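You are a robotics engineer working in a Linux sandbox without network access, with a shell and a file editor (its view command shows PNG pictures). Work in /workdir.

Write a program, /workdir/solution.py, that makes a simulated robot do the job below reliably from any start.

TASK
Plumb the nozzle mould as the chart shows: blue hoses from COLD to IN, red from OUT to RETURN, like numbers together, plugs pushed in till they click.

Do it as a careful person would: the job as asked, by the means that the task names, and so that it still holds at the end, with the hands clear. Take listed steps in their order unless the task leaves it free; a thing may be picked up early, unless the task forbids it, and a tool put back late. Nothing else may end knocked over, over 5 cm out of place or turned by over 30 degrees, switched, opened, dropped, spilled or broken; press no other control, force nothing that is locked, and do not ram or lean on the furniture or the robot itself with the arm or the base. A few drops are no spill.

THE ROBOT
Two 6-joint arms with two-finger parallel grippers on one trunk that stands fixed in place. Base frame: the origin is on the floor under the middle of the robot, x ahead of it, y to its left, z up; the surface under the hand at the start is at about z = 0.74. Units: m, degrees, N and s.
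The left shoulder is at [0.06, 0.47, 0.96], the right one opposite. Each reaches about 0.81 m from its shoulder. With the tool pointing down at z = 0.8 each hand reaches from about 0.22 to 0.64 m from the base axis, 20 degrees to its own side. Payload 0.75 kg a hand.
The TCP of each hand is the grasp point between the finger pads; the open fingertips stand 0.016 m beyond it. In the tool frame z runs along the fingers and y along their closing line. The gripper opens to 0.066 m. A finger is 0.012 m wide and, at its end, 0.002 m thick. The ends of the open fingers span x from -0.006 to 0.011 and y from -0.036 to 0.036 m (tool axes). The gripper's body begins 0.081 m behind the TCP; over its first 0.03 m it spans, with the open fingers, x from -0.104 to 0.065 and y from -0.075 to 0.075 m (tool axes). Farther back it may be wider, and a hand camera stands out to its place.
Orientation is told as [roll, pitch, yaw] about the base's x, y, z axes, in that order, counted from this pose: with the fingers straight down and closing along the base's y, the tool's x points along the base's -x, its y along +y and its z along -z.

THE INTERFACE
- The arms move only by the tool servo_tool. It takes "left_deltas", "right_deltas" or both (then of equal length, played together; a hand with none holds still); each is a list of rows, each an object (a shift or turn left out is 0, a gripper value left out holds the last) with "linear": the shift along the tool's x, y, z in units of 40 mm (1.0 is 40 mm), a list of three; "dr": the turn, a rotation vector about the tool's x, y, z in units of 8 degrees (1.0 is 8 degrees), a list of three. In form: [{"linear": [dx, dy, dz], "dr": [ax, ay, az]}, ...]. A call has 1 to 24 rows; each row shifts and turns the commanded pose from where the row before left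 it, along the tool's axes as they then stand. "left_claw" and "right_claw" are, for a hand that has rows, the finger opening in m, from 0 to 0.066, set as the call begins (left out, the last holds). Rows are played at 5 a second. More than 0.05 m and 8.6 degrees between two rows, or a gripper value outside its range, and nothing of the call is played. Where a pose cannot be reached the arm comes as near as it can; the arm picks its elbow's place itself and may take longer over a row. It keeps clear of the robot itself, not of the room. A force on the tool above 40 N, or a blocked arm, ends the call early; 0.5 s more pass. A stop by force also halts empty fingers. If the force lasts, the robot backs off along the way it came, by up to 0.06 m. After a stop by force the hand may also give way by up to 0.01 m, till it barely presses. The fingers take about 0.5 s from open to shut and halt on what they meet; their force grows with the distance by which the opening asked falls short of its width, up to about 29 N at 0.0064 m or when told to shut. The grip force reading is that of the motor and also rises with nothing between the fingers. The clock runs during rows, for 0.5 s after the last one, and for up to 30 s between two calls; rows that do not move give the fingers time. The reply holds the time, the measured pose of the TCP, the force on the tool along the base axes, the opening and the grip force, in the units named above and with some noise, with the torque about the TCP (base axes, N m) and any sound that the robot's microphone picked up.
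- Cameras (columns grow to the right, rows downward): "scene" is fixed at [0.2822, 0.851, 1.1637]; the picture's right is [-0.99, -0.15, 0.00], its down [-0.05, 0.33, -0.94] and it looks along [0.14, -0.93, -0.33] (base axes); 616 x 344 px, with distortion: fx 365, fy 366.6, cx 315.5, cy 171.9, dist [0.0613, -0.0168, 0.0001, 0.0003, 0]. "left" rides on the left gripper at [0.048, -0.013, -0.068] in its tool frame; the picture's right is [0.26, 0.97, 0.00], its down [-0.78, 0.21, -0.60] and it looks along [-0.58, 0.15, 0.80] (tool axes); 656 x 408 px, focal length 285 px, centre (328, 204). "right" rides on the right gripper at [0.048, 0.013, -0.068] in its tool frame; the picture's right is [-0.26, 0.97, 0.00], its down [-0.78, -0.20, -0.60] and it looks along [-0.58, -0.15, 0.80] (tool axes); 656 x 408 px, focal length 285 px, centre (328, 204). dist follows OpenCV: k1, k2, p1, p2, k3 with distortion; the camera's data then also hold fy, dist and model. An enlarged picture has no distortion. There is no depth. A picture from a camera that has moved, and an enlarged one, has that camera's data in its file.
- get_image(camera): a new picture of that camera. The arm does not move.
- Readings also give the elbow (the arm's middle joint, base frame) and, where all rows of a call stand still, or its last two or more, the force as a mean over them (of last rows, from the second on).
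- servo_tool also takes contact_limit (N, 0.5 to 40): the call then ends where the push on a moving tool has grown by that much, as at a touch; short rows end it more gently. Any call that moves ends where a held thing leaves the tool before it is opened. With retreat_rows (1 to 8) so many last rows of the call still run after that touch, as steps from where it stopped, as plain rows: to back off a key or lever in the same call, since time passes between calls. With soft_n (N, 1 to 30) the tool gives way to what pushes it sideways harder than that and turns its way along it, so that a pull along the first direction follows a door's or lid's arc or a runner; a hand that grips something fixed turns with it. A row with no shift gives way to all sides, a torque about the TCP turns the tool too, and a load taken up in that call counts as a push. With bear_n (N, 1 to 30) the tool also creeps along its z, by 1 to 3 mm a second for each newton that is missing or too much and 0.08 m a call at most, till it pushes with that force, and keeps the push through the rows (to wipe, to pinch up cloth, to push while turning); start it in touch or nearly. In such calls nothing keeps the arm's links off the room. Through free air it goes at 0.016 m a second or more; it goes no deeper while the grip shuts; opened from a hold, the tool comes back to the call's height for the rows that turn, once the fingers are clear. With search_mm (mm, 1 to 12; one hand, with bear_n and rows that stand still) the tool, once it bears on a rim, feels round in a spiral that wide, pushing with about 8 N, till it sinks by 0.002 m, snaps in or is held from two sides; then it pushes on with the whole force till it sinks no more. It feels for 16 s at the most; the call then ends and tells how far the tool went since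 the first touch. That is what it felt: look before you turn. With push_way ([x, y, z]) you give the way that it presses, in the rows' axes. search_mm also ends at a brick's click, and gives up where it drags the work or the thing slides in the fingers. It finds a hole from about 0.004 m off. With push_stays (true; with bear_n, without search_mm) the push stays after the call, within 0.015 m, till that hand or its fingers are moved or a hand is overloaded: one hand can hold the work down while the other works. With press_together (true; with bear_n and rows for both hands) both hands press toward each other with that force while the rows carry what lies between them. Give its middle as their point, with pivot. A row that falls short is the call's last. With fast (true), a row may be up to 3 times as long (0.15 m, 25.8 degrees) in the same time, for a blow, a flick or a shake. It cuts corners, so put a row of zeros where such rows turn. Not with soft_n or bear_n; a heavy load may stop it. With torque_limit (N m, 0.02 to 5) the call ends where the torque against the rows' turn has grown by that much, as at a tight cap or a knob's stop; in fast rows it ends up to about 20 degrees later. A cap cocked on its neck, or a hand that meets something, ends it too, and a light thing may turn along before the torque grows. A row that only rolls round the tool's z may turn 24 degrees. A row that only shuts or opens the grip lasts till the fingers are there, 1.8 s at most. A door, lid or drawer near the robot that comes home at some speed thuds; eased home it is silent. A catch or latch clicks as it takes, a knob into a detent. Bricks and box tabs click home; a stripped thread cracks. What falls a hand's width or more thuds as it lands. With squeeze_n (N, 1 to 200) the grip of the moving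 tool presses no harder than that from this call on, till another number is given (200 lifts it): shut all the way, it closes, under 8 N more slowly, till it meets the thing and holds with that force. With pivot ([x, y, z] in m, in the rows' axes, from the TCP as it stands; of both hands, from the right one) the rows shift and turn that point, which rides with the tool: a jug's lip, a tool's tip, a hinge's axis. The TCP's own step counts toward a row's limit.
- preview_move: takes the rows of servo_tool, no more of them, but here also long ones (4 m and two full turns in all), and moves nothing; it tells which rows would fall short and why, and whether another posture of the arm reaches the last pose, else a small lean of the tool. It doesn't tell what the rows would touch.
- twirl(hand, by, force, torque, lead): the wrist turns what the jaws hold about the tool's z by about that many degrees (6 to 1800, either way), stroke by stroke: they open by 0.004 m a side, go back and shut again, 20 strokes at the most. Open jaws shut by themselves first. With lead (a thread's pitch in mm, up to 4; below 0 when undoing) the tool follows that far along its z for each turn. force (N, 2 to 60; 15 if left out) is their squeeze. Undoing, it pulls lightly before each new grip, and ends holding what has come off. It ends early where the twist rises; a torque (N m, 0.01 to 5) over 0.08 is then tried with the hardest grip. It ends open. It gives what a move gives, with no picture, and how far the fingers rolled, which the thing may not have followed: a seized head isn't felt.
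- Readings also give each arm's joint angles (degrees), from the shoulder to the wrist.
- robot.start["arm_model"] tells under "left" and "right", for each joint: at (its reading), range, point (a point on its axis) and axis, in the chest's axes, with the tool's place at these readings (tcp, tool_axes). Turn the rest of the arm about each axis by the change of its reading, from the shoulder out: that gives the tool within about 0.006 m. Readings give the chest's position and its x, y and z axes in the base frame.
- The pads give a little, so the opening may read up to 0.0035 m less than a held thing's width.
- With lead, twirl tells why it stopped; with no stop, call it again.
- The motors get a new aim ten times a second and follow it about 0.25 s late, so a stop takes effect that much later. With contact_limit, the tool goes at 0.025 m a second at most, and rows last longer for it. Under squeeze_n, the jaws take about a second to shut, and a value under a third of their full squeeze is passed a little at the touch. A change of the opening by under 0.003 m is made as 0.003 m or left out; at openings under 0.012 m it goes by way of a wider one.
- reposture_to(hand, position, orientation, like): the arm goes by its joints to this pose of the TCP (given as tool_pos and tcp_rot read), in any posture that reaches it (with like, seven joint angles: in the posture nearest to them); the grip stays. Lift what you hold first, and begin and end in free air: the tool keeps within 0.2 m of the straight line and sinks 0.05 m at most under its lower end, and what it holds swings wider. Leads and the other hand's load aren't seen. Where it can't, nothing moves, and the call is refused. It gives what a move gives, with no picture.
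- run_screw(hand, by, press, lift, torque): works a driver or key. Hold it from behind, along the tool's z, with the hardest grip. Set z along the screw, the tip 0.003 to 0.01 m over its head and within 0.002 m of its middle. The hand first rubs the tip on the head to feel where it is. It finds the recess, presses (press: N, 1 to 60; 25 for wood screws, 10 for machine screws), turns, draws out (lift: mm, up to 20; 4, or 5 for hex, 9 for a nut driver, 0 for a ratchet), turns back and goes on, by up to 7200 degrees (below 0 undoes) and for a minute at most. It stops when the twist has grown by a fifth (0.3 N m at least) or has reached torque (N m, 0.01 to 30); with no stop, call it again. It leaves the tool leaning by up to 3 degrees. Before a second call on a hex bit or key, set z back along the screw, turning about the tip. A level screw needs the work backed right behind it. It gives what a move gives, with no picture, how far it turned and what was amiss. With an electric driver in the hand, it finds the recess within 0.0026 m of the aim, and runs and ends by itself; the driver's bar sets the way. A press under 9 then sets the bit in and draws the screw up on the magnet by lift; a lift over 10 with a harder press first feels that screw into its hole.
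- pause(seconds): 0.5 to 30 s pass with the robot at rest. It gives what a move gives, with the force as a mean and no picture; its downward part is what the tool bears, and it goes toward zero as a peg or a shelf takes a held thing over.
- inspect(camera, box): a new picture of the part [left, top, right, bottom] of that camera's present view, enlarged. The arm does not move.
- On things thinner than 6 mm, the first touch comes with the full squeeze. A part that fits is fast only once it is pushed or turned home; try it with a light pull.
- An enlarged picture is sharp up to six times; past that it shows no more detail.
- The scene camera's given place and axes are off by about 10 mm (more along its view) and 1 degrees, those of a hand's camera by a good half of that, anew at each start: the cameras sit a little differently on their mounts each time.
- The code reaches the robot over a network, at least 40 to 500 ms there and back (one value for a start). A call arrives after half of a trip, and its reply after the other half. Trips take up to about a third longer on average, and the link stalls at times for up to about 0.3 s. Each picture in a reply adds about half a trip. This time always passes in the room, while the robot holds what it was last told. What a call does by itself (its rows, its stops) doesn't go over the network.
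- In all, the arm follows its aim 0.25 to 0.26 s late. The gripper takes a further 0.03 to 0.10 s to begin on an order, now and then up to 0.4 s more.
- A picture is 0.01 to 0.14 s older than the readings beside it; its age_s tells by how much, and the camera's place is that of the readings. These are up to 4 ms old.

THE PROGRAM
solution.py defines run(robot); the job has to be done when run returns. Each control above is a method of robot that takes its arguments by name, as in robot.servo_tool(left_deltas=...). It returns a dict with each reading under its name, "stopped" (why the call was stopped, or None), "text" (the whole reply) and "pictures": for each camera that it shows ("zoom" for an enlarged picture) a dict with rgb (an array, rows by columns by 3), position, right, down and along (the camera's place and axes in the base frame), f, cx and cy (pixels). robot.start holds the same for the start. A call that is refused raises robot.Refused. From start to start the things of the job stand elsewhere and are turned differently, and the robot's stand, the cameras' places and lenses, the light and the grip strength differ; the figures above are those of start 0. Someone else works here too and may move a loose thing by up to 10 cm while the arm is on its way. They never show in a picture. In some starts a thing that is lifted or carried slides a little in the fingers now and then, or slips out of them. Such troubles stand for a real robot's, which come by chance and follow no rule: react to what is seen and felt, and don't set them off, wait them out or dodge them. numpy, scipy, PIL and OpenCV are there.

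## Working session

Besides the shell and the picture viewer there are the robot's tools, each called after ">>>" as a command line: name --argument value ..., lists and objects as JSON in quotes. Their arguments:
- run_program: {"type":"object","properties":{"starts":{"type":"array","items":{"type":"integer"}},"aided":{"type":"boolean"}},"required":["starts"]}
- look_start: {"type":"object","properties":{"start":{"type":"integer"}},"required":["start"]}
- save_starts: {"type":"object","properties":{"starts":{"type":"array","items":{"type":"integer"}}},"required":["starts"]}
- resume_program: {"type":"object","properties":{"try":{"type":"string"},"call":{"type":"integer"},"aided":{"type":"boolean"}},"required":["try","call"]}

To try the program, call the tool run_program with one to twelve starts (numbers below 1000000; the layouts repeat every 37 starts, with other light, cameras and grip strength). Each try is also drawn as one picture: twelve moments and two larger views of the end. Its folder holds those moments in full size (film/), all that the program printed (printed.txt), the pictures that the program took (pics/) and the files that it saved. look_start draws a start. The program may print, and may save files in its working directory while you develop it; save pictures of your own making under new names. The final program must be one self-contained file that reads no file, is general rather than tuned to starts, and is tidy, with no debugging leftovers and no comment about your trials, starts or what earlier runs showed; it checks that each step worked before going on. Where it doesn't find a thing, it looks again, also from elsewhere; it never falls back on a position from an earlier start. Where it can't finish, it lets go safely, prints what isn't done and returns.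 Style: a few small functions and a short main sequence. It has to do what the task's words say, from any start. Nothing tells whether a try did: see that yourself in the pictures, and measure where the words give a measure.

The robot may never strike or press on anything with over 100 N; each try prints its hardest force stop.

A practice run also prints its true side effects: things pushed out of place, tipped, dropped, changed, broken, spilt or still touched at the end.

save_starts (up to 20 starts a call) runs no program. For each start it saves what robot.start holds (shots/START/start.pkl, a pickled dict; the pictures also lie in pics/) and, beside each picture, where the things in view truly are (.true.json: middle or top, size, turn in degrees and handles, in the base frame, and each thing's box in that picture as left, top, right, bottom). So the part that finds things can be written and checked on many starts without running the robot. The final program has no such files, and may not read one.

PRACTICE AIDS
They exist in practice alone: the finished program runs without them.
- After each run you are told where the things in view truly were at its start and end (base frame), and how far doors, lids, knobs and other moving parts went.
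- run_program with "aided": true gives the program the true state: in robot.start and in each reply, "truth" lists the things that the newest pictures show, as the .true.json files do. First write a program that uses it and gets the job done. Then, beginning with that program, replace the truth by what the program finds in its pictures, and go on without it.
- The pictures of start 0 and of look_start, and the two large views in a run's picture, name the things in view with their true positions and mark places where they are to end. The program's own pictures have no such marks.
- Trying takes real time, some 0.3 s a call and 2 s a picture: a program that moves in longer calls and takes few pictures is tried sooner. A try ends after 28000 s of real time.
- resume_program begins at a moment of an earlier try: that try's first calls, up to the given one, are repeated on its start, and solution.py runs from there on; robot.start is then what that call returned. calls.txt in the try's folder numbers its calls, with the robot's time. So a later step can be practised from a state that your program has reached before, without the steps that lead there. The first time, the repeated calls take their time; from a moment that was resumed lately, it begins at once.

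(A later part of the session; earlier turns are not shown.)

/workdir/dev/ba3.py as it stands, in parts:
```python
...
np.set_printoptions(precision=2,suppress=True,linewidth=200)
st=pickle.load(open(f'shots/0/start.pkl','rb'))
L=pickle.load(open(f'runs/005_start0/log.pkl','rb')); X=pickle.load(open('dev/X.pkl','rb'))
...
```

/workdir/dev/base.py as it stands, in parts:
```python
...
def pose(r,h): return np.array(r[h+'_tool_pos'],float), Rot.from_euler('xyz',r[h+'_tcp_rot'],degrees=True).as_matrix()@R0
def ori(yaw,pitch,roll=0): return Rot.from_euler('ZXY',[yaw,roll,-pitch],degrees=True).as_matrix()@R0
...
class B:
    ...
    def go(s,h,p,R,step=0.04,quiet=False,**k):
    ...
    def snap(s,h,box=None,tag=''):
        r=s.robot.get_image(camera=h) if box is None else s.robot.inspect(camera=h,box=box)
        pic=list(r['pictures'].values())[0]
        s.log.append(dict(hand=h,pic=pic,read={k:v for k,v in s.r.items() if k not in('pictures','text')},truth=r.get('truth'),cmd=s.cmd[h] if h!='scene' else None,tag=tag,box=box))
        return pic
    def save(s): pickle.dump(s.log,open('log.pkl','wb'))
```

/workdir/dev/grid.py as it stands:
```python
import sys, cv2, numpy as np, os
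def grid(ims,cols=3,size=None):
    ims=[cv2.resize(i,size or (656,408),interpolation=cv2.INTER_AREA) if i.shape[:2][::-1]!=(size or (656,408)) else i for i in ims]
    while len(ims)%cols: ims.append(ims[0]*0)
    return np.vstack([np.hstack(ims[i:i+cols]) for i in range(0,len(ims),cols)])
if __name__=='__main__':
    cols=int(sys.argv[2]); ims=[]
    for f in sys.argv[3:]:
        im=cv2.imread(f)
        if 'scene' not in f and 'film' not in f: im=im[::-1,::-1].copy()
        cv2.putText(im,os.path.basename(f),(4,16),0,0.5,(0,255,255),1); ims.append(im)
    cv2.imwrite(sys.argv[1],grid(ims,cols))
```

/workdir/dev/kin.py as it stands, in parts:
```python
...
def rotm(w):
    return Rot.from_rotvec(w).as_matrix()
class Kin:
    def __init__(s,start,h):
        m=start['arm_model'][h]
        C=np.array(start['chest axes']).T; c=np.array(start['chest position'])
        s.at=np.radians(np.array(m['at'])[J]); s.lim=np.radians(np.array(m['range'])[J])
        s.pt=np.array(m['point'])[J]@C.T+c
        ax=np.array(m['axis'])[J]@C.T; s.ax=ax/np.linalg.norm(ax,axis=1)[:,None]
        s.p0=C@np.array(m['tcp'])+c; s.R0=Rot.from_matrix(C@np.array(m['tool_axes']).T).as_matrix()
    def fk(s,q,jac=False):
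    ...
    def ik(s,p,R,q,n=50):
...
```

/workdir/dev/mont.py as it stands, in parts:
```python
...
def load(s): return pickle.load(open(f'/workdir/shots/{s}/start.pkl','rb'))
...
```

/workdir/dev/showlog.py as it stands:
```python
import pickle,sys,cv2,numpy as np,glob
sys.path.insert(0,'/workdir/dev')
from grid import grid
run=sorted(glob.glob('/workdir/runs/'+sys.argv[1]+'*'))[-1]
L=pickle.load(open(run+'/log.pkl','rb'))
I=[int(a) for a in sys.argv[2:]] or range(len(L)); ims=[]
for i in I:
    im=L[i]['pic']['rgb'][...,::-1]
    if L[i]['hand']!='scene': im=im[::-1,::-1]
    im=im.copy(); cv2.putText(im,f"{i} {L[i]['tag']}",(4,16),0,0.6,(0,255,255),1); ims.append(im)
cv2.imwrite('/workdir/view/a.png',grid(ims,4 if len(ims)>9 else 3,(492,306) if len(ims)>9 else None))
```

View /workdir/view/a.png

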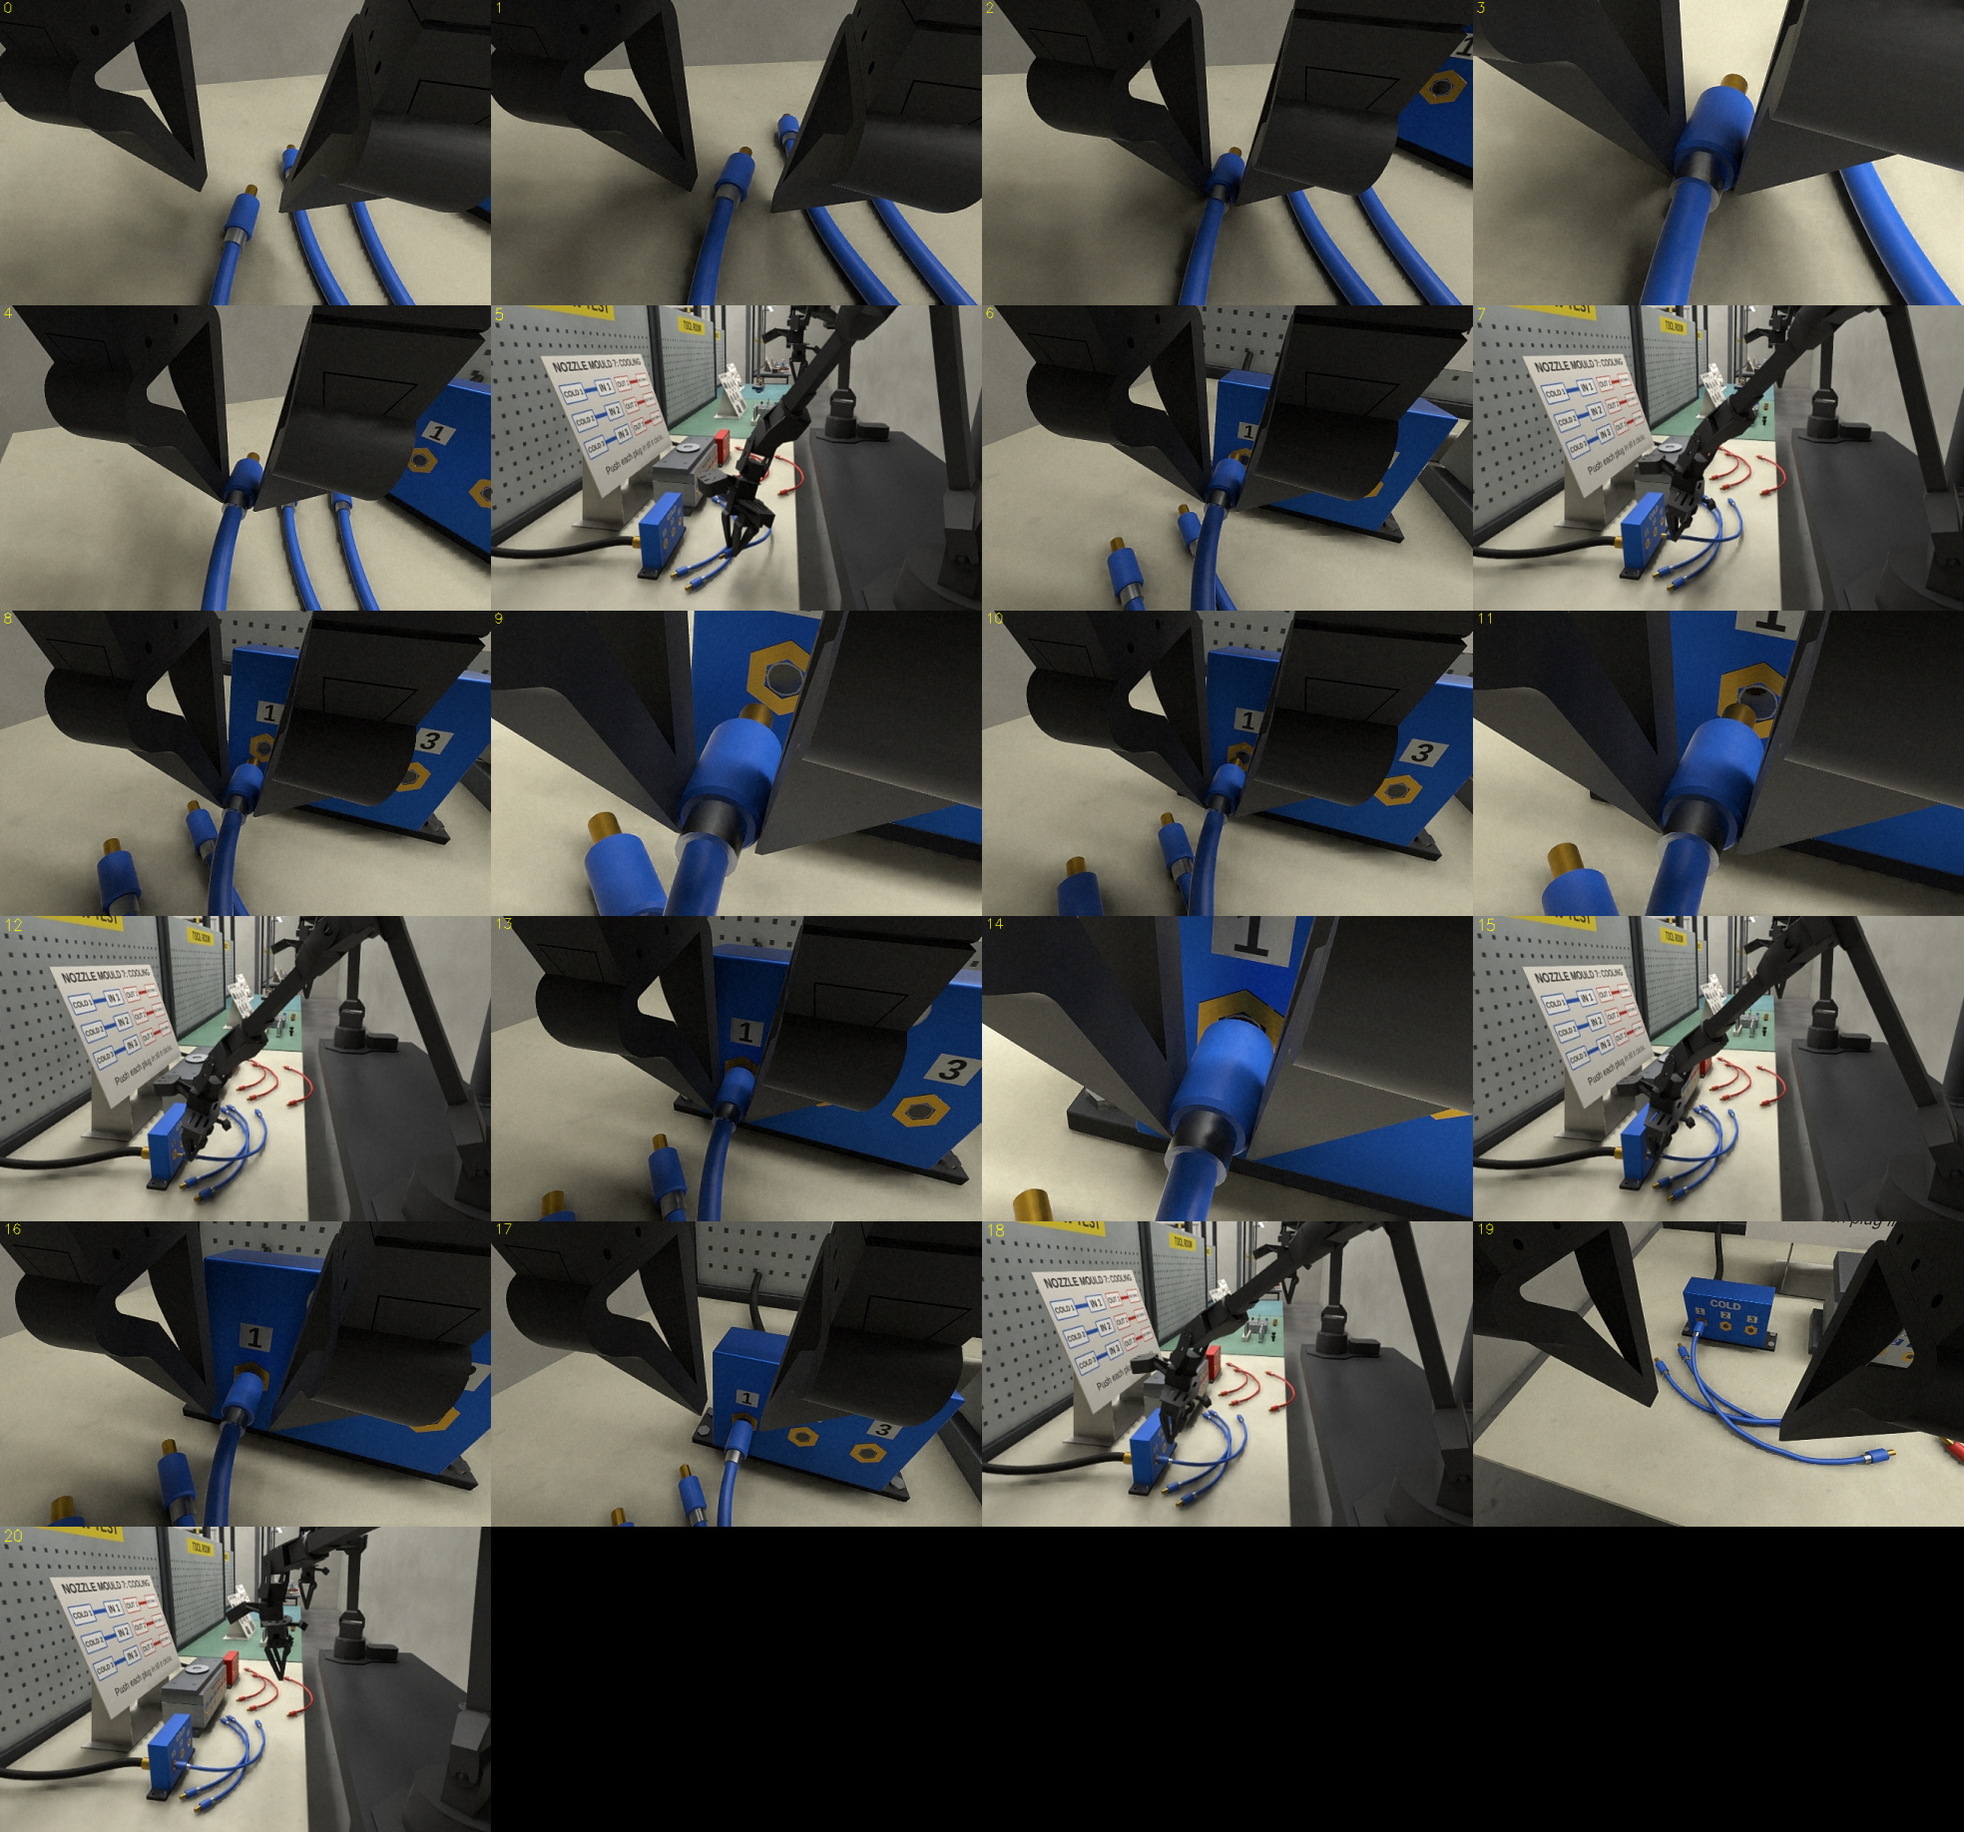

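```bash
cd /workdir; sed -n 34,44p runs/007*/calls.txt; python3 - <<'EOF'
import pickle
d=pickle.load(open('shots/0/start.pkl','rb'))
open('dev/st0.py','w').write('ST0='+repr({k:d[k] for k in('arm_model','chest axes','chest position')})+'\n')
EOF
cat > dev/exp2.py <<'EOF'
OFF={'left':np.radians([0.59,0.04,0.38,-0.49,-1.61,2.28])}
def things(r):
    t=r.get('truth'); return t if isinstance(t,list) else t['things']
def run(robot):
    print([k for k in robot.start if 'left' not in k and 'right' not in k])
    b=B(robot); h='left'; K=Kin(ST0,h)
    def q_now(): 
        return K.ik(*pose(b.r,h),np.radians(np.array(b.r[h+'_joint angles'])[J]))[0]
    def show():
        b.snap('scene'); print([(t['centre'],t.get('yaw'),t.get('tilt')) for t in things(b.log[-1]) if t['name']=='blue hose plug' and t['centre'][2]>0.76])
    # resync
    p0,R=pose(b.r,h)
    r=robot.reposture_to(hand=h,position=b.r['left_tool_pos'],orientation=b.r['left_tcp_rot']); b.r=r; print(r['stopped'],pose(r,h)[0]-p0)
    X=np.array([1.,0,0]); c=p0.copy(); C=R.copy()
    for i in range(16):
        p,Q=pose(b.r,h); e=p0-p; e[0]=0
        c=c+0.004*X+0.7*e; C=rotm(0.8*Rot.from_matrix(R@Q.T).as_rotvec())@C
        r=b.go(h,c,C,quiet=True); p,Q=pose(r,h)
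        q=q_now(); qc=K.ik(c,C,q)[0]
        print(i,np.round((p-p0)*1000,1),np.round(np.degrees(Rot.from_matrix(Q@R.T).as_rotvec()),1),r['left_ft_force'],r['left_torque'],'dq',np.round(np.degrees(qc-q),1),'JF',np.round(K.fk(q,True)[2][:3].T@-np.array(r['left_ft_force']),1),r['stopped'],{k:v for k,v in r.items() if not k.startswith(('left','right','chest','text','pictures','truth','time_s','stopped'))})
        if i>4: show()
        if 'click' in r['text']: print(r['text'][-300:]); break
        if r['stopped']: break
    b.snap(h,[228,100,428,260])
    b.save()
EOF
cat dev/base.py dev/kin.py dev/st0.py dev/exp2.py > solution.py
```

```text
34 36.4 s servo_tool
35 37.5 s servo_tool
36 37.9 s get_image
37 38.5 s inspect
38 39.0 s get_image
39 43.6 s servo_tool
40 44.0 s get_image
41 44.5 s inspect
42 45.2 s get_image
43 47.6 s servo_tool
44 48.8 s servo_tool
```

>>> resume_program --try "007_start0" --call 35 --aided true

```text
start 0: the program ran to its end; ended at 62 s after 27 calls; force stops 1, the hardest at 40 N; side effects: ch blue a is still touched; picture: runs/008_start0/film.png
truly, at the start (base frame, m): blue hose middle [0.428, 0.173, 0.748]; blue hose plug middle [0.467, 0.358, 0.748], turned -41.0 degrees; blue hose plug middle [0.512, 0.002, 0.748], turned -129.0 degrees; blue hose middle [0.341, 0.155, 0.745]; blue hose plug middle [0.404, 0.332, 0.748], turned -48.0 degrees; blue hose plug middle [0.41, -0.019, 0.748], turned -130.0 degrees; blue hose middle [0.436, 0.157, 0.745]; blue hose plug middle [0.509, 0.33, 0.748], turned -50.0 degrees; blue hose plug middle [0.496, -0.019, 0.748], turned -131.0 degrees; red hose middle [0.246, -0.261, 0.743]; red hose plug middle [0.296, -0.081, 0.748], turned -44.0 degrees; red hose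 plug middle [0.327, -0.43, 0.748], turned -126.0 degrees; red hose middle [0.441, -0.351, 0.745]; red hose plug middle [0.489, -0.17, 0.748], turned -43.0 degrees; red hose plug middle [0.525, -0.519, 0.748], turned -124.0 degrees; red hose middle [0.385, -0.277, 0.747]
truly, at the end (base frame, m): blue hose middle [0.428, 0.173, 0.748]; blue hose plug middle [0.467, 0.358, 0.748], turned -41.0 degrees; blue hose plug middle [0.512, 0.002, 0.748], turned -129.0 degrees; blue hose middle [0.409, 0.184, 0.757]; blue hose plug middle [0.54, 0.3, 0.789], turned -89.0 degrees; blue hose plug middle [0.4, -0.002, 0.748], turned -154.0 degrees; blue hose middle [0.436, 0.157, 0.745]; blue hose plug middle [0.509, 0.33, 0.748], turned -50.0 degrees; blue hose plug middle [0.496, -0.019, 0.748], turned -131.0 degrees; red hose middle [0.246, -0.261, 0.743]; red hose plug middle [0.296, -0.081, 0.748], turned -44.0 degrees; red hose plug middle [0.327, -0.43, 0.748], turned -126.0 degrees; red hose middle [0.441, -0.351, 0.745]; red hose plug middle [0.489, -0.17, 0.748], turned -43.0 degrees; red hose plug middle [0.525, -0.519, 0.748], turned -124.0 degrees; red hose middle [0.385, -0.277, 0.747]
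] [-7.1, 3.0, 2.9] [0.04, 0.1, 0.06] dq [-0.1 -0.4 -0.4 -0.3 -0.3  0.2] JF [ 0.2  0.2 -2.2 -0.1 -1.3 -0. ] None {}
3 [ 8.5 -1.7  0.3] [-0.2 -0.2 -0.1] [-8.3, 2.8, 1.0] [-0.01, -0.12, -0.01] dq [-0.4 -0.1 -1.  -0.1  0.1 -0.2] JF [-0.1 -0.9 -3.1 -0.2 -1.6 -0. ] None {}
4 [11.4 -2.9 -0.8] [-0.1  0.  -0.3] [-14.0, 3.5, 4.4] [-0.06, -0.28, -0.08] dq [-0.6 -0.2 -1.1 -0.2  0.3 -0.1] JF [-0.7 -0.2 -4.3 -0.4 -2.4  0. ] None {}
5 [13.2 -3.  -0.8] [ 0.   0.4 -0.2] [-16.8, 4.4, 4.8] [-0.18, -0.27, -0.02] dq [-0.9 -0.2 -1.1 -0.5 -0.1 -0. ] JF [-0.8 -0.4 -5.3 -0.5 -2.9  0. ] None {}
[([0.536, 0.3, 0.79], -89.0, 90)]
6 [16.  -2.8 -0.8] [ 0.2  0.4 -0.3] [-15.6, 2.2, 4.3] [-0.1, -0.24, -0.11] dq [-1.2 -0.3 -0.9 -0.5 -0.5  0.1] JF [-1.6 -0.3 -4.6 -0.6 -2.5  0. ] None {}
[([0.539, 0.3, 0.79], -89.0, 90)]
7 [16.5 -2.9 -1.1] [ 0.1  0.4 -0.5] [-18.6, 2.8, 6.6] [0.2, 0.12, 0.0] dq [-1.5 -0.1 -1.4 -0.7 -0.5  0.3] JF [-1.8  0.3 -5.1 -0.7 -2.9  0. ] None {}
[([0.539, 0.3, 0.79], -89.0, 91)]
8 [17.  -2.9 -2. ] [ 0.1  0.4 -0.3] [-21.8, 3.6, 8.3] [0.02, 0.21, 0.11] dq [-1.9 -0.  -1.9 -0.6 -0.5  0. ] JF [-1.9  0.6 -5.9 -0.7 -3.4  0. ] None {}
[([0.54, 0.3, 0.789], -89.0, 92)]
9 [17.4 -3.  -2.5] [ 0.1  0.7 -0.2] [-29.5, 5.1, 9.4] [-0.06, -0.24, -0.09] dq [-2.2 -0.1 -2.1 -0.9 -0.9  0. ] JF [-2.5 -0.1 -8.6 -1.  -4.8  0. ] None {}
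[([0.54, 0.3, 0.789], -89.0, 93)]
10 [18.  -3.4 -3. ] [ 0.2  0.8 -0.1] [-27.4, 3.9, 10.7] [0.17, 0.32, 0.02] dq [-2.6 -0.2 -2.2 -1.  -1.4 -0.1] JF [-2.7  0.9 -7.3 -1.  -4.3  0. ] None {}
[([0.54, 0.3, 0.789], -89.0, 94)]
11 [18.5 -3.4 -3.6] [ 0.2  0.8 -0.2] [-36.6, 5.8, 10.2] [-0.11, 0.01, -0.06] dq [-3.  -0.4 -2.4 -1.1 -1.7 -0.2] JF [ -3.4  -0.9 -11.   -1.3  -6.    0. ] None {}
[([0.54, 0.3, 0.789], -89.0, 95)]
12 [19.5 -3.4 -3.9] [ 0.1  0.8 -0.3] [-38.1, 4.3, 10.0] [0.18, 0.28, -0.07] dq [-3.3 -0.6 -2.5 -1.4 -2.  -0. ] JF [ -4.3  -1.1 -11.3  -1.6  -6.1   0. ] None {}
[([0.54, 0.3, 0.789], -89.0, 95)]
13 [21.  -3.3 -3.9] [0.  0.4 0. ] [-33.5, 2.3, 5.6] [-0.08, 0.43, 0.12] dq [-3.7 -0.7 -2.8 -1.3 -1.9 -0.5] JF [ -4.5  -2.5 -10.6  -1.6  -5.3   0. ] None {}
[([0.54, 0.3, 0.789], -89.0, 94)]
14 [21.7 -2.6 -3.2] [ 0.2  0.5 -0.1] [-1.8, 0.8, 3.1] [-0.17, -0.14, 0.0] dq [-4.  -0.6 -3.2 -1.  -2.  -0.9] JF [ 0.1  1.2  0.1  0.  -0.2 -0. ] stopped in row 1 (left hand): the force on the tool passed its limit at 40 N (the readings are from after the stop); the commanded pose is now the measured one {'stops so far': '1, the hardest at 40 N'}
[([0.54, 0.3, 0.789], -89.0, 94)]
```

```bash
cd /workdir; ls runs; head -c 2500 runs/008*/printed.txt
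```

```text
002_start1
004_start0
005_start0
006_start0
007_start0
008_start0
['stopped', 'text', 'time_s', 'chest position', 'chest axes', 'truth', 'pictures', 'arm_model']
None [-0.0018  0.     -0.0029]
0 [-1.6  1.  -4.2] [ 0.4  0.8 -0.1] [-6.8, 2.2, 2.4] [-0.03, 0.08, 0.09] dq [-0.2 -0.4 -0.5  0.1 -0.4 -0.2] JF [-0.1 -0.  -2.2 -0.1 -1.2 -0. ] None {}
1 [ 1.3  1.3 -2.8] [ 0.2  0.5 -0.1] [-7.0, 2.3, 0.6] [0.12, 0.07, -0.02] dq [-0.1 -0.5 -0.6 -0.1 -0.5  0.2] JF [-0.1 -0.9 -2.7 -0.2 -1.3 -0. ] None {}
2 [ 6.6 -0.9  0.7] [-0.3 -0.2  0.1] [-7.1, 3.0, 2.9] [0.04, 0.1, 0.06] dq [-0.1 -0.4 -0.4 -0.3 -0.3  0.2] JF [ 0.2  0.2 -2.2 -0.1 -1.3 -0. ] None {}
3 [ 8.5 -1.7  0.3] [-0.2 -0.2 -0.1] [-8.3, 2.8, 1.0] [-0.01, -0.12, -0.01] dq [-0.4 -0.1 -1.  -0.1  0.1 -0.2] JF [-0.1 -0.9 -3.1 -0.2 -1.6 -0. ] None {}
4 [11.4 -2.9 -0.8] [-0.1  0.  -0.3] [-14.0, 3.5, 4.4] [-0.06, -0.28, -0.08] dq [-0.6 -0.2 -1.1 -0.2  0.3 -0.1] JF [-0.7 -0.2 -4.3 -0.4 -2.4  0. ] None {}
5 [13.2 -3.  -0.8] [ 0.   0.4 -0.2] [-16.8, 4.4, 4.8] [-0.18, -0.27, -0.02] dq [-0.9 -0.2 -1.1 -0.5 -0.1 -0. ] JF [-0.8 -0.4 -5.3 -0.5 -2.9  0. ] None {}
[([0.536, 0.3, 0.79], -89.0, 90)]
6 [16.  -2.8 -0.8] [ 0.2  0.4 -0.3] [-15.6, 2.2, 4.3] [-0.1, -0.24, -0.11] dq [-1.2 -0.3 -0.9 -0.5 -0.5  0.1] JF [-1.6 -0.3 -4.6 -0.6 -2.5  0. ] None {}
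[([0.539, 0.3, 0.79], -89.0, 90)]
7 [16.5 -2.9 -1.1] [ 0.1  0.4 -0.5] [-18.6, 2.8, 6.6] [0.2, 0.12, 0.0] dq [-1.5 -0.1 -1.4 -0.7 -0.5  0.3] JF [-1.8  0.3 -5.1 -0.7 -2.9  0. ] None {}
[([0.539, 0.3, 0.79], -89.0, 91)]
8 [17.  -2.9 -2. ] [ 0.1  0.4 -0.3] [-21.8, 3.6, 8.3] [0.02, 0.21, 0.11] dq [-1.9 -0.  -1.9 -0.6 -0.5  0. ] JF [-1.9  0.6 -5.9 -0.7 -3.4  0. ] None {}
[([0.54, 0.3, 0.789], -89.0, 92)]
9 [17.4 -3.  -2.5] [ 0.1  0.7 -0.2] [-29.5, 5.1, 9.4] [-0.06, -0.24, -0.09] dq [-2.2 -0.1 -2.1 -0.9 -0.9  0. ] JF [-2.5 -0.1 -8.6 -1.  -4.8  0. ] None {}
[([0.54, 0.3, 0.789], -89.0, 93)]
10 [18.  -3.4 -3. ] [ 0.2  0.8 -0.1] [-27.4, 3.9, 10.7] [0.17, 0.32, 0.02] dq [-2.6 -0.2 -2.2 -1.  -1.4 -0.1] JF [-2.7  0.9 -7.3 -1.  -4.3  0. ] None {}
[([0.54, 0.3, 0.789], -89.0, 94)]
11 [18.5 -3.4 -3.6] [ 0.2  0.8 -0.2] [-36.6, 5.8, 10.2] [-0.11, 0.01, -0.06] dq [-3.  -0.4 -2.4 -1.1 -1.7 -0.2] JF [ -3.4  -0.9 -11.   -1.3  -6.    0. ] None {}
[([0.54, 0.3, 0.789], -89.0, 95)]
12 [19.5 -3.4 -3.9] [ 0.1  0.8 -0.3] [-38.1, 4.3, 10.0] [0.18, 0.28, -0.07] dq [-3.3 -0.6 -2.5 -1.4 -2.  -0. ] JF [ -4.3  -1.1 -11.3  -1.6  -6.1   0. ] None {}
[([0.54, 0.3, 0.789], -89.0, 95)]
13 [21.  -3.3 -3.9] [0.  0.4 0. ] [-33.5, 2.3, 5.6] [-0.08, 0.43, 0.12] dq [-3.7 -0.7 -2.8 -1.3 -1.9 -0.5] J
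```

```bash
cd /workdir; cat > dev/exp3.py <<'EOF'
def run(robot):
    b=B(robot); h='left'
    b.snap('scene',[180,230,260,290])
    b.go(h,[0.50,0.36,0.86],ori(-75,10)); b.snap(h); 
    from numpy.linalg import norm
    pic=b.log[-1]['pic']; d=np.array([0.545,0.305,0.79])-pic['position']; u=np.array([d@pic['right'],d@pic['down']])/(d@pic['along'])*pic['f']+[328,204]
    b.snap(h,[int(u[0]-70),int(u[1]-50),int(u[0]+70),int(u[1]+50)])
    b.save()
EOF
cat dev/base.py dev/kin.py dev/exp3.py > solution.py
```

```text
(no output)
```

>>> resume_program --try "007_start0" --call 51

```text
start 0: the program ran to its end; ended at 60 s after 4 calls; force stops 0; side effects: none; picture: runs/009_start0/film.png
truly, at the start (base frame, m): blue hose middle [0.428, 0.173, 0.748]; blue hose plug middle [0.467, 0.358, 0.748], turned -41.0 degrees; blue hose plug middle [0.512, 0.002, 0.748], turned -129.0 degrees; blue hose middle [0.341, 0.155, 0.745]; blue hose plug middle [0.404, 0.332, 0.748], turned -48.0 degrees; blue hose plug middle [0.41, -0.019, 0.748], turned -130.0 degrees; blue hose middle [0.436, 0.157, 0.745]; blue hose plug middle [0.509, 0.33, 0.748], turned -50.0 degrees; blue hose plug middle [0.496, -0.019, 0.748], turned -131.0 degrees; red hose middle [0.246, -0.261, 0.743]; red hose plug middle [0.296, -0.081, 0.748], turned -44.0 degrees; red hose plug middle [0.327, -0.43, 0.748], turned -126.0 degrees; red hose middle [0.441, -0.351, 0.745]; red hose plug middle [0.489, -0.17, 0.748], turned -43.0 degrees; red hose plug middle [0.525, -0.519, 0.748], turned -124.0 degrees; red hose middle [0.385, -0.277, 0.747]
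truly, at the end (base frame, m): blue hose middle [0.428, 0.173, 0.748]; blue hose plug middle [0.467, 0.358, 0.748], turned -41.0 degrees; blue hose plug middle [0.512, 0.002, 0.748], turned -129.0 degrees; blue hose middle [0.408, 0.184, 0.759]; blue hose plug middle [0.54, 0.3, 0.789], turned -89.0 degrees; blue hose plug middle [0.4, -0.002, 0.748], turned -154.0 degrees; blue hose middle [0.436, 0.157, 0.745]; blue hose plug middle [0.509, 0.33, 0.748], turned -50.0 degrees; blue hose plug middle [0.496, -0.019, 0.748], turned -131.0 degrees; red hose middle [0.246, -0.261, 0.743]; red hose plug middle [0.296, -0.081, 0.748], turned -44.0 degrees; red hose plug middle [0.327, -0.43, 0.748], turned -126.0 degrees; red hose middle [0.441, -0.351, 0.745]; red hose plug middle [0.489, -0.17, 0.748], turned -43.0 degrees; red hose plug middle [0.525, -0.519, 0.748], turned -124.0 degrees; red hose middle [0.385, -0.277, 0.747]
go left [0.5  0.36 0.86] err [ 0.7 -1.7  6.9] [-0.9 -0.2  0.5] None 58.8 [-8.8, 1.4, 1.7] 0.0655 0.1 {}
```

```bash
cd /workdir; python3 dev/showlog.py 009; grep -i -c click runs/007*/printed.txt
```

```text
0
```

View /workdir/view/a.png

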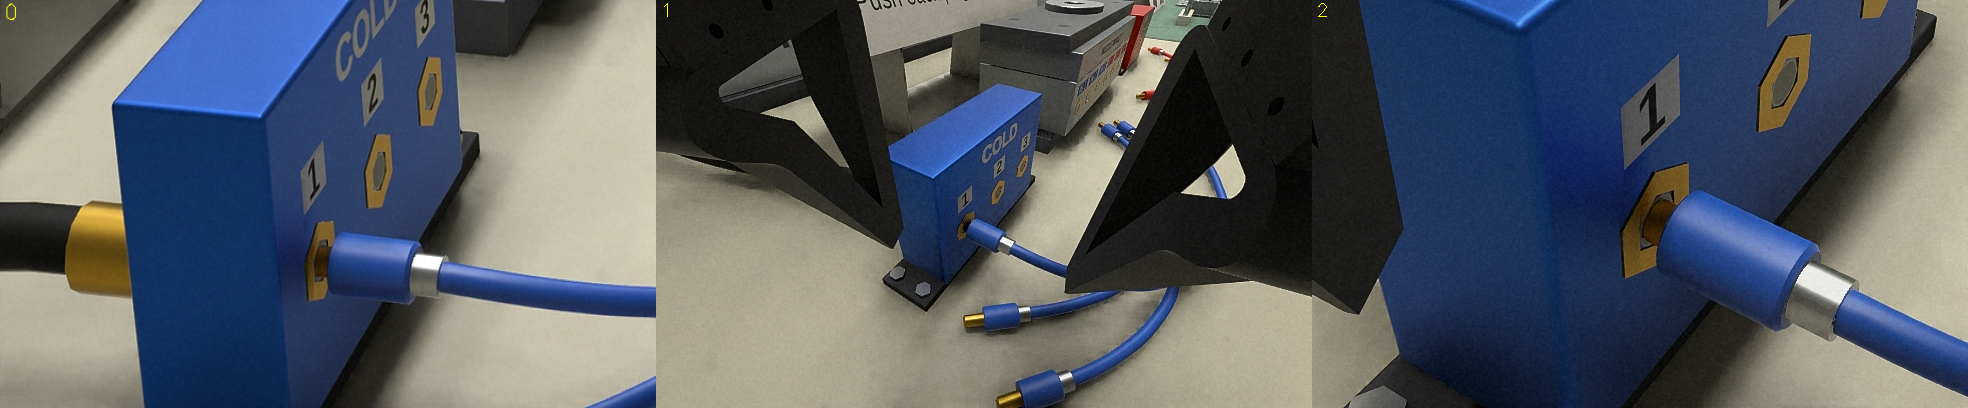

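```bash
cd /workdir; tail -28 runs/008*/calls.txt | head -16
cat > dev/exp4.py <<'EOF'
def things(r):
    t=r.get('truth'); return t if isinstance(t,list) else t['things']
def run(robot):
    b=B(robot); h='left'; K=Kin(ST0,h)
    def show():
        b.snap('scene'); print([(t['centre'],t.get('yaw'),t.get('tilt')) for t in things(b.log[-1]) if t['name']=='blue hose plug' and t['centre'][2]>0.76])
    p0,R=pose(b.r,h); X=np.array([1.,0,0])
    for i in range(10):
        r=robot.servo_tool(left_deltas=[{'linear':(R.T@X*-0.1).tolist()}]); p,Q=pose(r,h)
        print(i,np.round((p-p0)*1000,1),np.round(np.degrees(Rot.from_matrix(Q@R.T).as_rotvec()),1),r['left_ft_force'],r['stopped'],{k:v for k,v in r.items() if not k.startswith(('left','right','chest','text','pictures','truth','time_s','stopped'))})
        show()
    print(r['text'])
EOF
cat dev/base.py dev/kin.py dev/st0.py dev/exp4.py > solution.py
```

```text
35 37.5 s servo_tool
36 38.6 s reposture_to
37 39.7 s servo_tool
38 40.9 s servo_tool
39 41.9 s servo_tool
40 43.0 s servo_tool
41 44.1 s servo_tool
42 45.3 s servo_tool
43 45.7 s get_image
44 47.1 s servo_tool
45 47.4 s get_image
46 48.8 s servo_tool
47 49.2 s get_image
48 50.6 s servo_tool
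49 51.0 s get_image
50 52.2 s servo_tool
```

>>> resume_program --try "008_start0" --call 48 --aided true

```text
start 0: the program ran to its end; ended at 68 s after 20 calls; force stops 0; side effects: ch blue a is still touched; picture: runs/010_start0/film.png
truly, at the start (base frame, m): blue hose middle [0.428, 0.173, 0.748]; blue hose plug middle [0.467, 0.358, 0.748], turned -41.0 degrees; blue hose plug middle [0.512, 0.002, 0.748], turned -129.0 degrees; blue hose middle [0.341, 0.155, 0.745]; blue hose plug middle [0.404, 0.332, 0.748], turned -48.0 degrees; blue hose plug middle [0.41, -0.019, 0.748], turned -130.0 degrees; blue hose middle [0.436, 0.157, 0.745]; blue hose plug middle [0.509, 0.33, 0.748], turned -50.0 degrees; blue hose plug middle [0.496, -0.019, 0.748], turned -131.0 degrees; red hose middle [0.246, -0.261, 0.743]; red hose plug middle [0.296, -0.081, 0.748], turned -44.0 degrees; red hose plug middle [0.327, -0.43, 0.748], turned -126.0 degrees; red hose middle [0.441, -0.351, 0.745]; red hose plug middle [0.489, -0.17, 0.748], turned -43.0 degrees; red hose plug middle [0.525, -0.519, 0.748], turned -124.0 degrees; red hose middle [0.385, -0.277, 0.747]
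truly, at the end (base frame, m): blue hose middle [0.428, 0.173, 0.748]; blue hose plug middle [0.467, 0.358, 0.748], turned -41.0 degrees; blue hose plug middle [0.512, 0.002, 0.748], turned -129.0 degrees; blue hose middle [0.393, 0.192, 0.755]; blue hose plug middle [0.513, 0.313, 0.784], turned -89.0 degrees; blue hose plug middle [0.4, 0.003, 0.748], turned -155.0 degrees; blue hose middle [0.436, 0.157, 0.745]; blue hose plug middle [0.509, 0.33, 0.748], turned -50.0 degrees; blue hose plug middle [0.496, -0.019, 0.748], turned -131.0 degrees; red hose middle [0.246, -0.261, 0.743]; red hose plug middle [0.296, -0.081, 0.748], turned -44.0 degrees; red hose plug middle [0.327, -0.43, 0.748], turned -126.0 degrees; red hose middle [0.441, -0.351, 0.745]; red hose plug middle [0.489, -0.17, 0.748], turned -43.0 degrees; red hose middle [0.385, -0.277, 0.747]; red hose plug middle [0.436, -0.099, 0.748], turned -44.0 degrees
0 [-0.1 -0.2 -0.7] [-0.1 -0.3  0.3] [-7.6, -2.9, 8.1] None {}
[([0.54, 0.3, 0.789], -89.0, 94)]
1 [-0.2  0.1 -1. ] [-0.2 -0.8  0.1] [2.1, -4.0, 4.2] None {}
[([0.54, 0.3, 0.789], -89.0, 94)]
2 [-0.2  0.6 -1.2] [-0.2 -1.2 -0.1] [6.9, -5.5, -1.1] None {}
[([0.54, 0.3, 0.789], -90.0, 95)]
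3 [-0.5  0.8 -0.9] [-0.3 -1.5 -0.1] [14.7, -8.1, -5.4] None {}
[([0.54, 0.3, 0.789], -90.0, 94)]
4 [-6.6  1.5 -1.1] [-0.2 -1.3 -0.4] [8.3, -6.7, -3.8] None {}
[([0.533, 0.3, 0.789], -91.0, 94)]
5 [-12.   13.7  -6.1] [ 0.2 -0.3  1.5] [10.1, -4.4, -6.1] None {}
[([0.528, 0.313, 0.784], -89.0, 93)]
6 [-15.4  14.6  -5.8] [ 0.2 -0.4  1.7] [10.7, -3.8, -5.6] None {}
[([0.525, 0.314, 0.784], -89.0, 93)]
7 [-18.8  13.6  -6.5] [ 0.3 -0.3  1.6] [11.2, -2.9, -6.1] None {}
[([0.521, 0.313, 0.784], -89.0, 93)]
8 [-22.5  13.9  -5.7] [ 0.2 -0.4  1.7] [9.7, -4.0, -5.4] None {}
[([0.517, 0.313, 0.784], -89.0, 94)]
9 [-27.1  13.5  -5.7] [ 0.2 -0.4  1.7] [9.7, -3.9, -6.4] None {}
[([0.513, 0.313, 0.784], -89.0, 94)]
time_s: 67.1
left_tool_pos: [0.5002, 0.3174, 0.7916]
left_tcp_rot: [1.1, -18.6, 0.4]
left_ft_force: [9.7, -3.9, -6.4]
left_torque: [0.13, 0.2, 0.11]
left_grip_width: 0.0146
left_gripper_force: 28.9
left_joint angles: [22.6, 28.9, 0.0, 106.5, -17.1, 29.0, 37.0]
left_elbow: [0.2421, 0.3939, 1.194]
right_tool_pos: [0.2646, -0.1158, 1.0804]
right_tcp_rot: [-0.7, 0.6, 0.2]
right_ft_force: [-0.3, 0.7, 0.0]
right_torque: [-0.03, -0.02, -0.02]
right_grip_width: 0.0661
right_gripper_force: 0.0
right_joint angles: [59.9, 10.7, 0.0, 72.3, 0.2, 97.8, 59.7]
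right_elbow: [0.1169, -0.371, 1.2439]
left joints allow a turn about the tool's z of: [210.0, -140.0]
chest position: [-0.0, -0.0, 0.9601]
chest axes: [[1.0, 0.0, 0.0], [0.0, 1.0, 0.0], [0.0, 0.0, 1.0]]
```

```bash
cd /workdir; head -20 runs/010*/printed.txt
```

```text
0 [-0.1 -0.2 -0.7] [-0.1 -0.3  0.3] [-7.6, -2.9, 8.1] None {}
[([0.54, 0.3, 0.789], -89.0, 94)]
1 [-0.2  0.1 -1. ] [-0.2 -0.8  0.1] [2.1, -4.0, 4.2] None {}
[([0.54, 0.3, 0.789], -89.0, 94)]
2 [-0.2  0.6 -1.2] [-0.2 -1.2 -0.1] [6.9, -5.5, -1.1] None {}
[([0.54, 0.3, 0.789], -90.0, 95)]
3 [-0.5  0.8 -0.9] [-0.3 -1.5 -0.1] [14.7, -8.1, -5.4] None {}
[([0.54, 0.3, 0.789], -90.0, 94)]
4 [-6.6  1.5 -1.1] [-0.2 -1.3 -0.4] [8.3, -6.7, -3.8] None {}
[([0.533, 0.3, 0.789], -91.0, 94)]
5 [-12.   13.7  -6.1] [ 0.2 -0.3  1.5] [10.1, -4.4, -6.1] None {}
[([0.528, 0.313, 0.784], -89.0, 93)]
6 [-15.4  14.6  -5.8] [ 0.2 -0.4  1.7] [10.7, -3.8, -5.6] None {}
[([0.525, 0.314, 0.784], -89.0, 93)]
7 [-18.8  13.6  -6.5] [ 0.3 -0.3  1.6] [11.2, -2.9, -6.1] None {}
[([0.521, 0.313, 0.784], -89.0, 93)]
8 [-22.5  13.9  -5.7] [ 0.2 -0.4  1.7] [9.7, -4.0, -5.4] None {}
[([0.517, 0.313, 0.784], -89.0, 94)]
9 [-27.1  13.5  -5.7] [ 0.2 -0.4  1.7] [9.7, -3.9, -6.4] None {}
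[([0.513, 0.313, 0.784], -89.0, 94)]
```

```bash
cd /workdir; cat > dev/exp5.py <<'EOF'
def things(r):
    t=r.get('truth'); return t if isinstance(t,list) else t['things']
def run(robot):
    b=B(robot); h='left'; K=Kin(ST0,h)
    def q_now(): 
        return K.ik(*pose(b.r,h),np.radians(np.array(b.r[h+'_joint angles'])[J]))[0]
    def show():
        b.snap('scene'); print([(t['centre'],t.get('yaw'),t.get('tilt')) for t in things(b.log[-1]) if t['name']=='blue hose plug' and t['centre'][2]>0.76])
    p0,R=pose(b.r,h); X=np.array([1.,0,0]); q0=q_now(); KP=np.array([75,265,260,65,175,30.])
    Jc=K.fk(q0,True)[2]
    for F in (10,15,20,24,28,32,35,38,41,44,47,50):
        qc=q0+Jc.T@np.r_[F*X,np.cross(R[:,2]*0.0105,F*X)]/KP
        r=b.go(h,*K.fk(qc),quiet=True); p,Q=pose(r,h); q=q_now()
        print(F,np.round((p-p0)*1000,1),np.round(np.degrees(Rot.from_matrix(Q@R.T).as_rotvec()),1),r['left_ft_force'],'dq',np.round(np.degrees(qc-q),1),'JF',np.round(K.fk(q,True)[2][:3].T@-np.array(r['left_ft_force']),1),r['stopped'],{k:v for k,v in r.items() if not k.startswith(('left','right','chest','text','pictures','truth','time_s','stopped'))})
        show()
        if r['stopped']: break
    b.snap('scene',[180,230,260,290]); b.snap(h,[228,100,428,260]); b.save()
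EOF
cat dev/base.py dev/kin.py dev/st0.py dev/exp5.py > solution.py
```

```text
(no output)
```

>>> resume_program --try "007_start0" --call 39 --aided true

```text
start 0: the program ran to its end; ended at 66 s after 26 calls; force stops 1, the hardest at 40 N; side effects: ch blue a is still touched; picture: runs/011_start0/film.png
truly, at the start (base frame, m): blue hose middle [0.428, 0.173, 0.748]; blue hose plug middle [0.467, 0.358, 0.748], turned -41.0 degrees; blue hose plug middle [0.512, 0.002, 0.748], turned -129.0 degrees; blue hose middle [0.341, 0.155, 0.745]; blue hose plug middle [0.404, 0.332, 0.748], turned -48.0 degrees; blue hose plug middle [0.41, -0.019, 0.748], turned -130.0 degrees; blue hose middle [0.436, 0.157, 0.745]; blue hose plug middle [0.509, 0.33, 0.748], turned -50.0 degrees; blue hose plug middle [0.496, -0.019, 0.748], turned -131.0 degrees; red hose middle [0.246, -0.261, 0.743]; red hose plug middle [0.296, -0.081, 0.748], turned -44.0 degrees; red hose plug middle [0.327, -0.43, 0.748], turned -126.0 degrees; red hose middle [0.441, -0.351, 0.745]; red hose plug middle [0.489, -0.17, 0.748], turned -43.0 degrees; red hose plug middle [0.525, -0.519, 0.748], turned -124.0 degrees; red hose middle [0.385, -0.277, 0.747]
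truly, at the end (base frame, m): blue hose middle [0.428, 0.173, 0.748]; blue hose plug middle [0.467, 0.358, 0.748], turned -41.0 degrees; blue hose plug middle [0.512, 0.002, 0.748], turned -129.0 degrees; blue hose middle [0.412, 0.186, 0.762]; blue hose plug middle [0.545, 0.3, 0.791], turned -90.0 degrees; blue hose plug middle [0.399, -0.001, 0.748], turned -157.0 degrees; blue hose middle [0.436, 0.157, 0.745]; blue hose plug middle [0.509, 0.33, 0.748], turned -50.0 degrees; blue hose plug middle [0.496, -0.019, 0.748], turned -131.0 degrees; red hose middle [0.246, -0.261, 0.743]; red hose plug middle [0.296, -0.081, 0.748], turned -44.0 degrees; red hose plug middle [0.327, -0.43, 0.748], turned -126.0 degrees; red hose middle [0.441, -0.351, 0.745]; red hose plug middle [0.489, -0.17, 0.748], turned -43.0 degrees; red hose plug middle [0.525, -0.519, 0.748], turned -124.0 degrees; red hose middle [0.385, -0.277, 0.747]
10 [ 0.  -0.2  0. ] [0. 0. 0.] [-11.8, 0.3, -0.2] dq [-1.3 -0.4 -0.8 -0.5 -0.6 -0. ] JF [-1.8 -1.9 -4.3 -0.7 -2.   0. ] None {}
[([0.54, 0.3, 0.789], -88.0, 93)]
15 [ 0.1 -0.2 -0.1] [ 0.   0.1 -0.1] [-19.9, 2.7, -2.5] dq [-1.9 -0.6 -1.1 -1.  -1.   0.2] JF [-2.1 -4.4 -8.1 -0.9 -3.7  0. ] None {}
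[([0.54, 0.3, 0.789], -89.0, 93)]
20 [ 0.2 -0.3 -0.1] [ 0.   0.2 -0.2] [-20.2, 1.1, -2.1] dq [-2.5 -0.8 -1.4 -1.4 -1.4  0.5] JF [-2.9 -4.2 -7.9 -1.1 -3.6  0. ] None {}
[([0.54, 0.3, 0.789], -89.0, 93)]
24 [ 0.3 -0.2  0. ] [ 0.   0.2 -0.2] [-27.9, 2.8, -4.3] dq [-3.  -0.9 -1.7 -1.6 -1.6  0.5] JF [ -3.3  -6.5 -11.4  -1.4  -5.1   0. ] None {}
[([0.54, 0.3, 0.789], -89.0, 93)]
28 [5.  0.3 2.4] [ 0.1 -0.8 -0.4] [-21.9, 0.2, -5.9] dq [-3.4 -1.1 -1.6 -1.1 -1.3  0.2] JF [-3.5 -6.2 -9.4 -1.4 -3.9  0. ] None {'heard': 'snap'}
[([0.545, 0.3, 0.79], -90.0, 88)]
32 [5.1 0.2 2.3] [-0.  -0.7 -0.3] [-28.7, 0.2, -5.6] dq [-3.9 -1.3 -1.9 -1.5 -1.7  0.3] JF [ -4.7  -7.1 -11.7  -1.8  -5.    0. ] None {}
[([0.545, 0.3, 0.79], -90.0, 88)]
35 [5.1 0.1 2.4] [-0.1 -0.6 -0.3] [-30.7, 1.3, -7.1] dq [-4.2 -1.4 -2.  -1.9 -1.9  0.6] JF [ -4.5  -8.2 -13.   -1.8  -5.5   0. ] None {}
[([0.545, 0.3, 0.791], -90.0, 88)]
38 [ 5.6 -0.2  2.4] [-0.2 -0.7 -0.4] [-30.5, -1.0, -5.8] dq [-4.6 -1.5 -2.2 -2.2 -2.   0.7] JF [ -5.6  -7.4 -12.2  -2.   -5.2   0. ] None {}
[([0.545, 0.3, 0.791], -90.0, 88)]
41 [ 6.3 -0.1  2.4] [-0.2 -0.9 -0.5] [-31.3, -2.1, -7.4] dq [-4.9 -1.6 -2.5 -2.2 -1.9  0.7] JF [ -6.2  -8.2 -12.8  -2.2  -5.3   0. ] None {}
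[([0.545, 0.3, 0.791], -90.0, 88)]
44 [ 7.3 -0.1  2.8] [-0.2 -1.1 -0.3] [-32.6, -2.0, -8.4] dq [-5.3 -1.8 -2.6 -2.1 -2.   0.3] JF [ -6.4  -8.9 -13.5  -2.3  -5.6   0. ] None {}
[([0.545, 0.3, 0.791], -90.0, 88)]
47 [9.2 0.  3.3] [-0.2 -1.6 -0.5] [-28.9, -3.8, -8.4] dq [-5.7 -1.9 -2.8 -2.  -1.7  0.3] JF [ -6.6  -8.3 -12.   -2.2  -4.8   0. ] None {}
[([0.545, 0.3, 0.791], -90.0, 88)]
50 [10.6  0.7  5.4] [-0.  -1.8 -0.5] [-4.0, 2.0, 0.6] dq [-6.  -1.9 -2.9 -1.9 -2.1  0.2] JF [ 0.3 -0.4 -1.5 -0.  -0.8 -0. ] stopped in row 1 (left hand): the force on the tool passed its limit at 40 N (the readings are from after the stop); the commanded pose is now the measured one {'stops so far': '1, the hardest at 40 N'}
[([0.545, 0.3, 0.791], -90.0, 87)]
```

```bash
cd /workdir; cat dev/base.py dev/kin.py - > solution.py <<'EOF'
def run(robot):
    b=B(robot); h='left'; K=Kin(robot.start,h); out=[]
    for P,O in (([0.45,0.24,0.87],ori(0,20)),([0.45,0.0,0.87],ori(0,35,-15))):
        P=np.array(P); r=b.go(h,P,O,quiet=True)
        for k in range(2):
            b.go(h,P,O,quiet=True)
            for s in ([10,15,18,21,24,27,30,33,36,39,42] if k==0 else [15,25,35,45]):
                p=P+[s/1000,0,0]; r=b.go(h,p,O,quiet=True,step=0.04 if k==0 else 0.002); a,A=pose(r,h)
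                q=np.radians(np.array(r[h+'_joint angles'])[J]); q=K.ik(a,A,q)[0]; qc=K.ik(p,O,q)[0]
                print(s,np.round((a-p)*1000,1),np.round(np.degrees(Rot.from_matrix(A@O.T).as_rotvec()),1),np.round(np.degrees(q-qc),1),r['left_ft_force'])
    r=b.go(h,*b.cmd[h],left_claw=0.0); r=b.go(h,*b.cmd[h])
EOF
```

```text
(no output)
```

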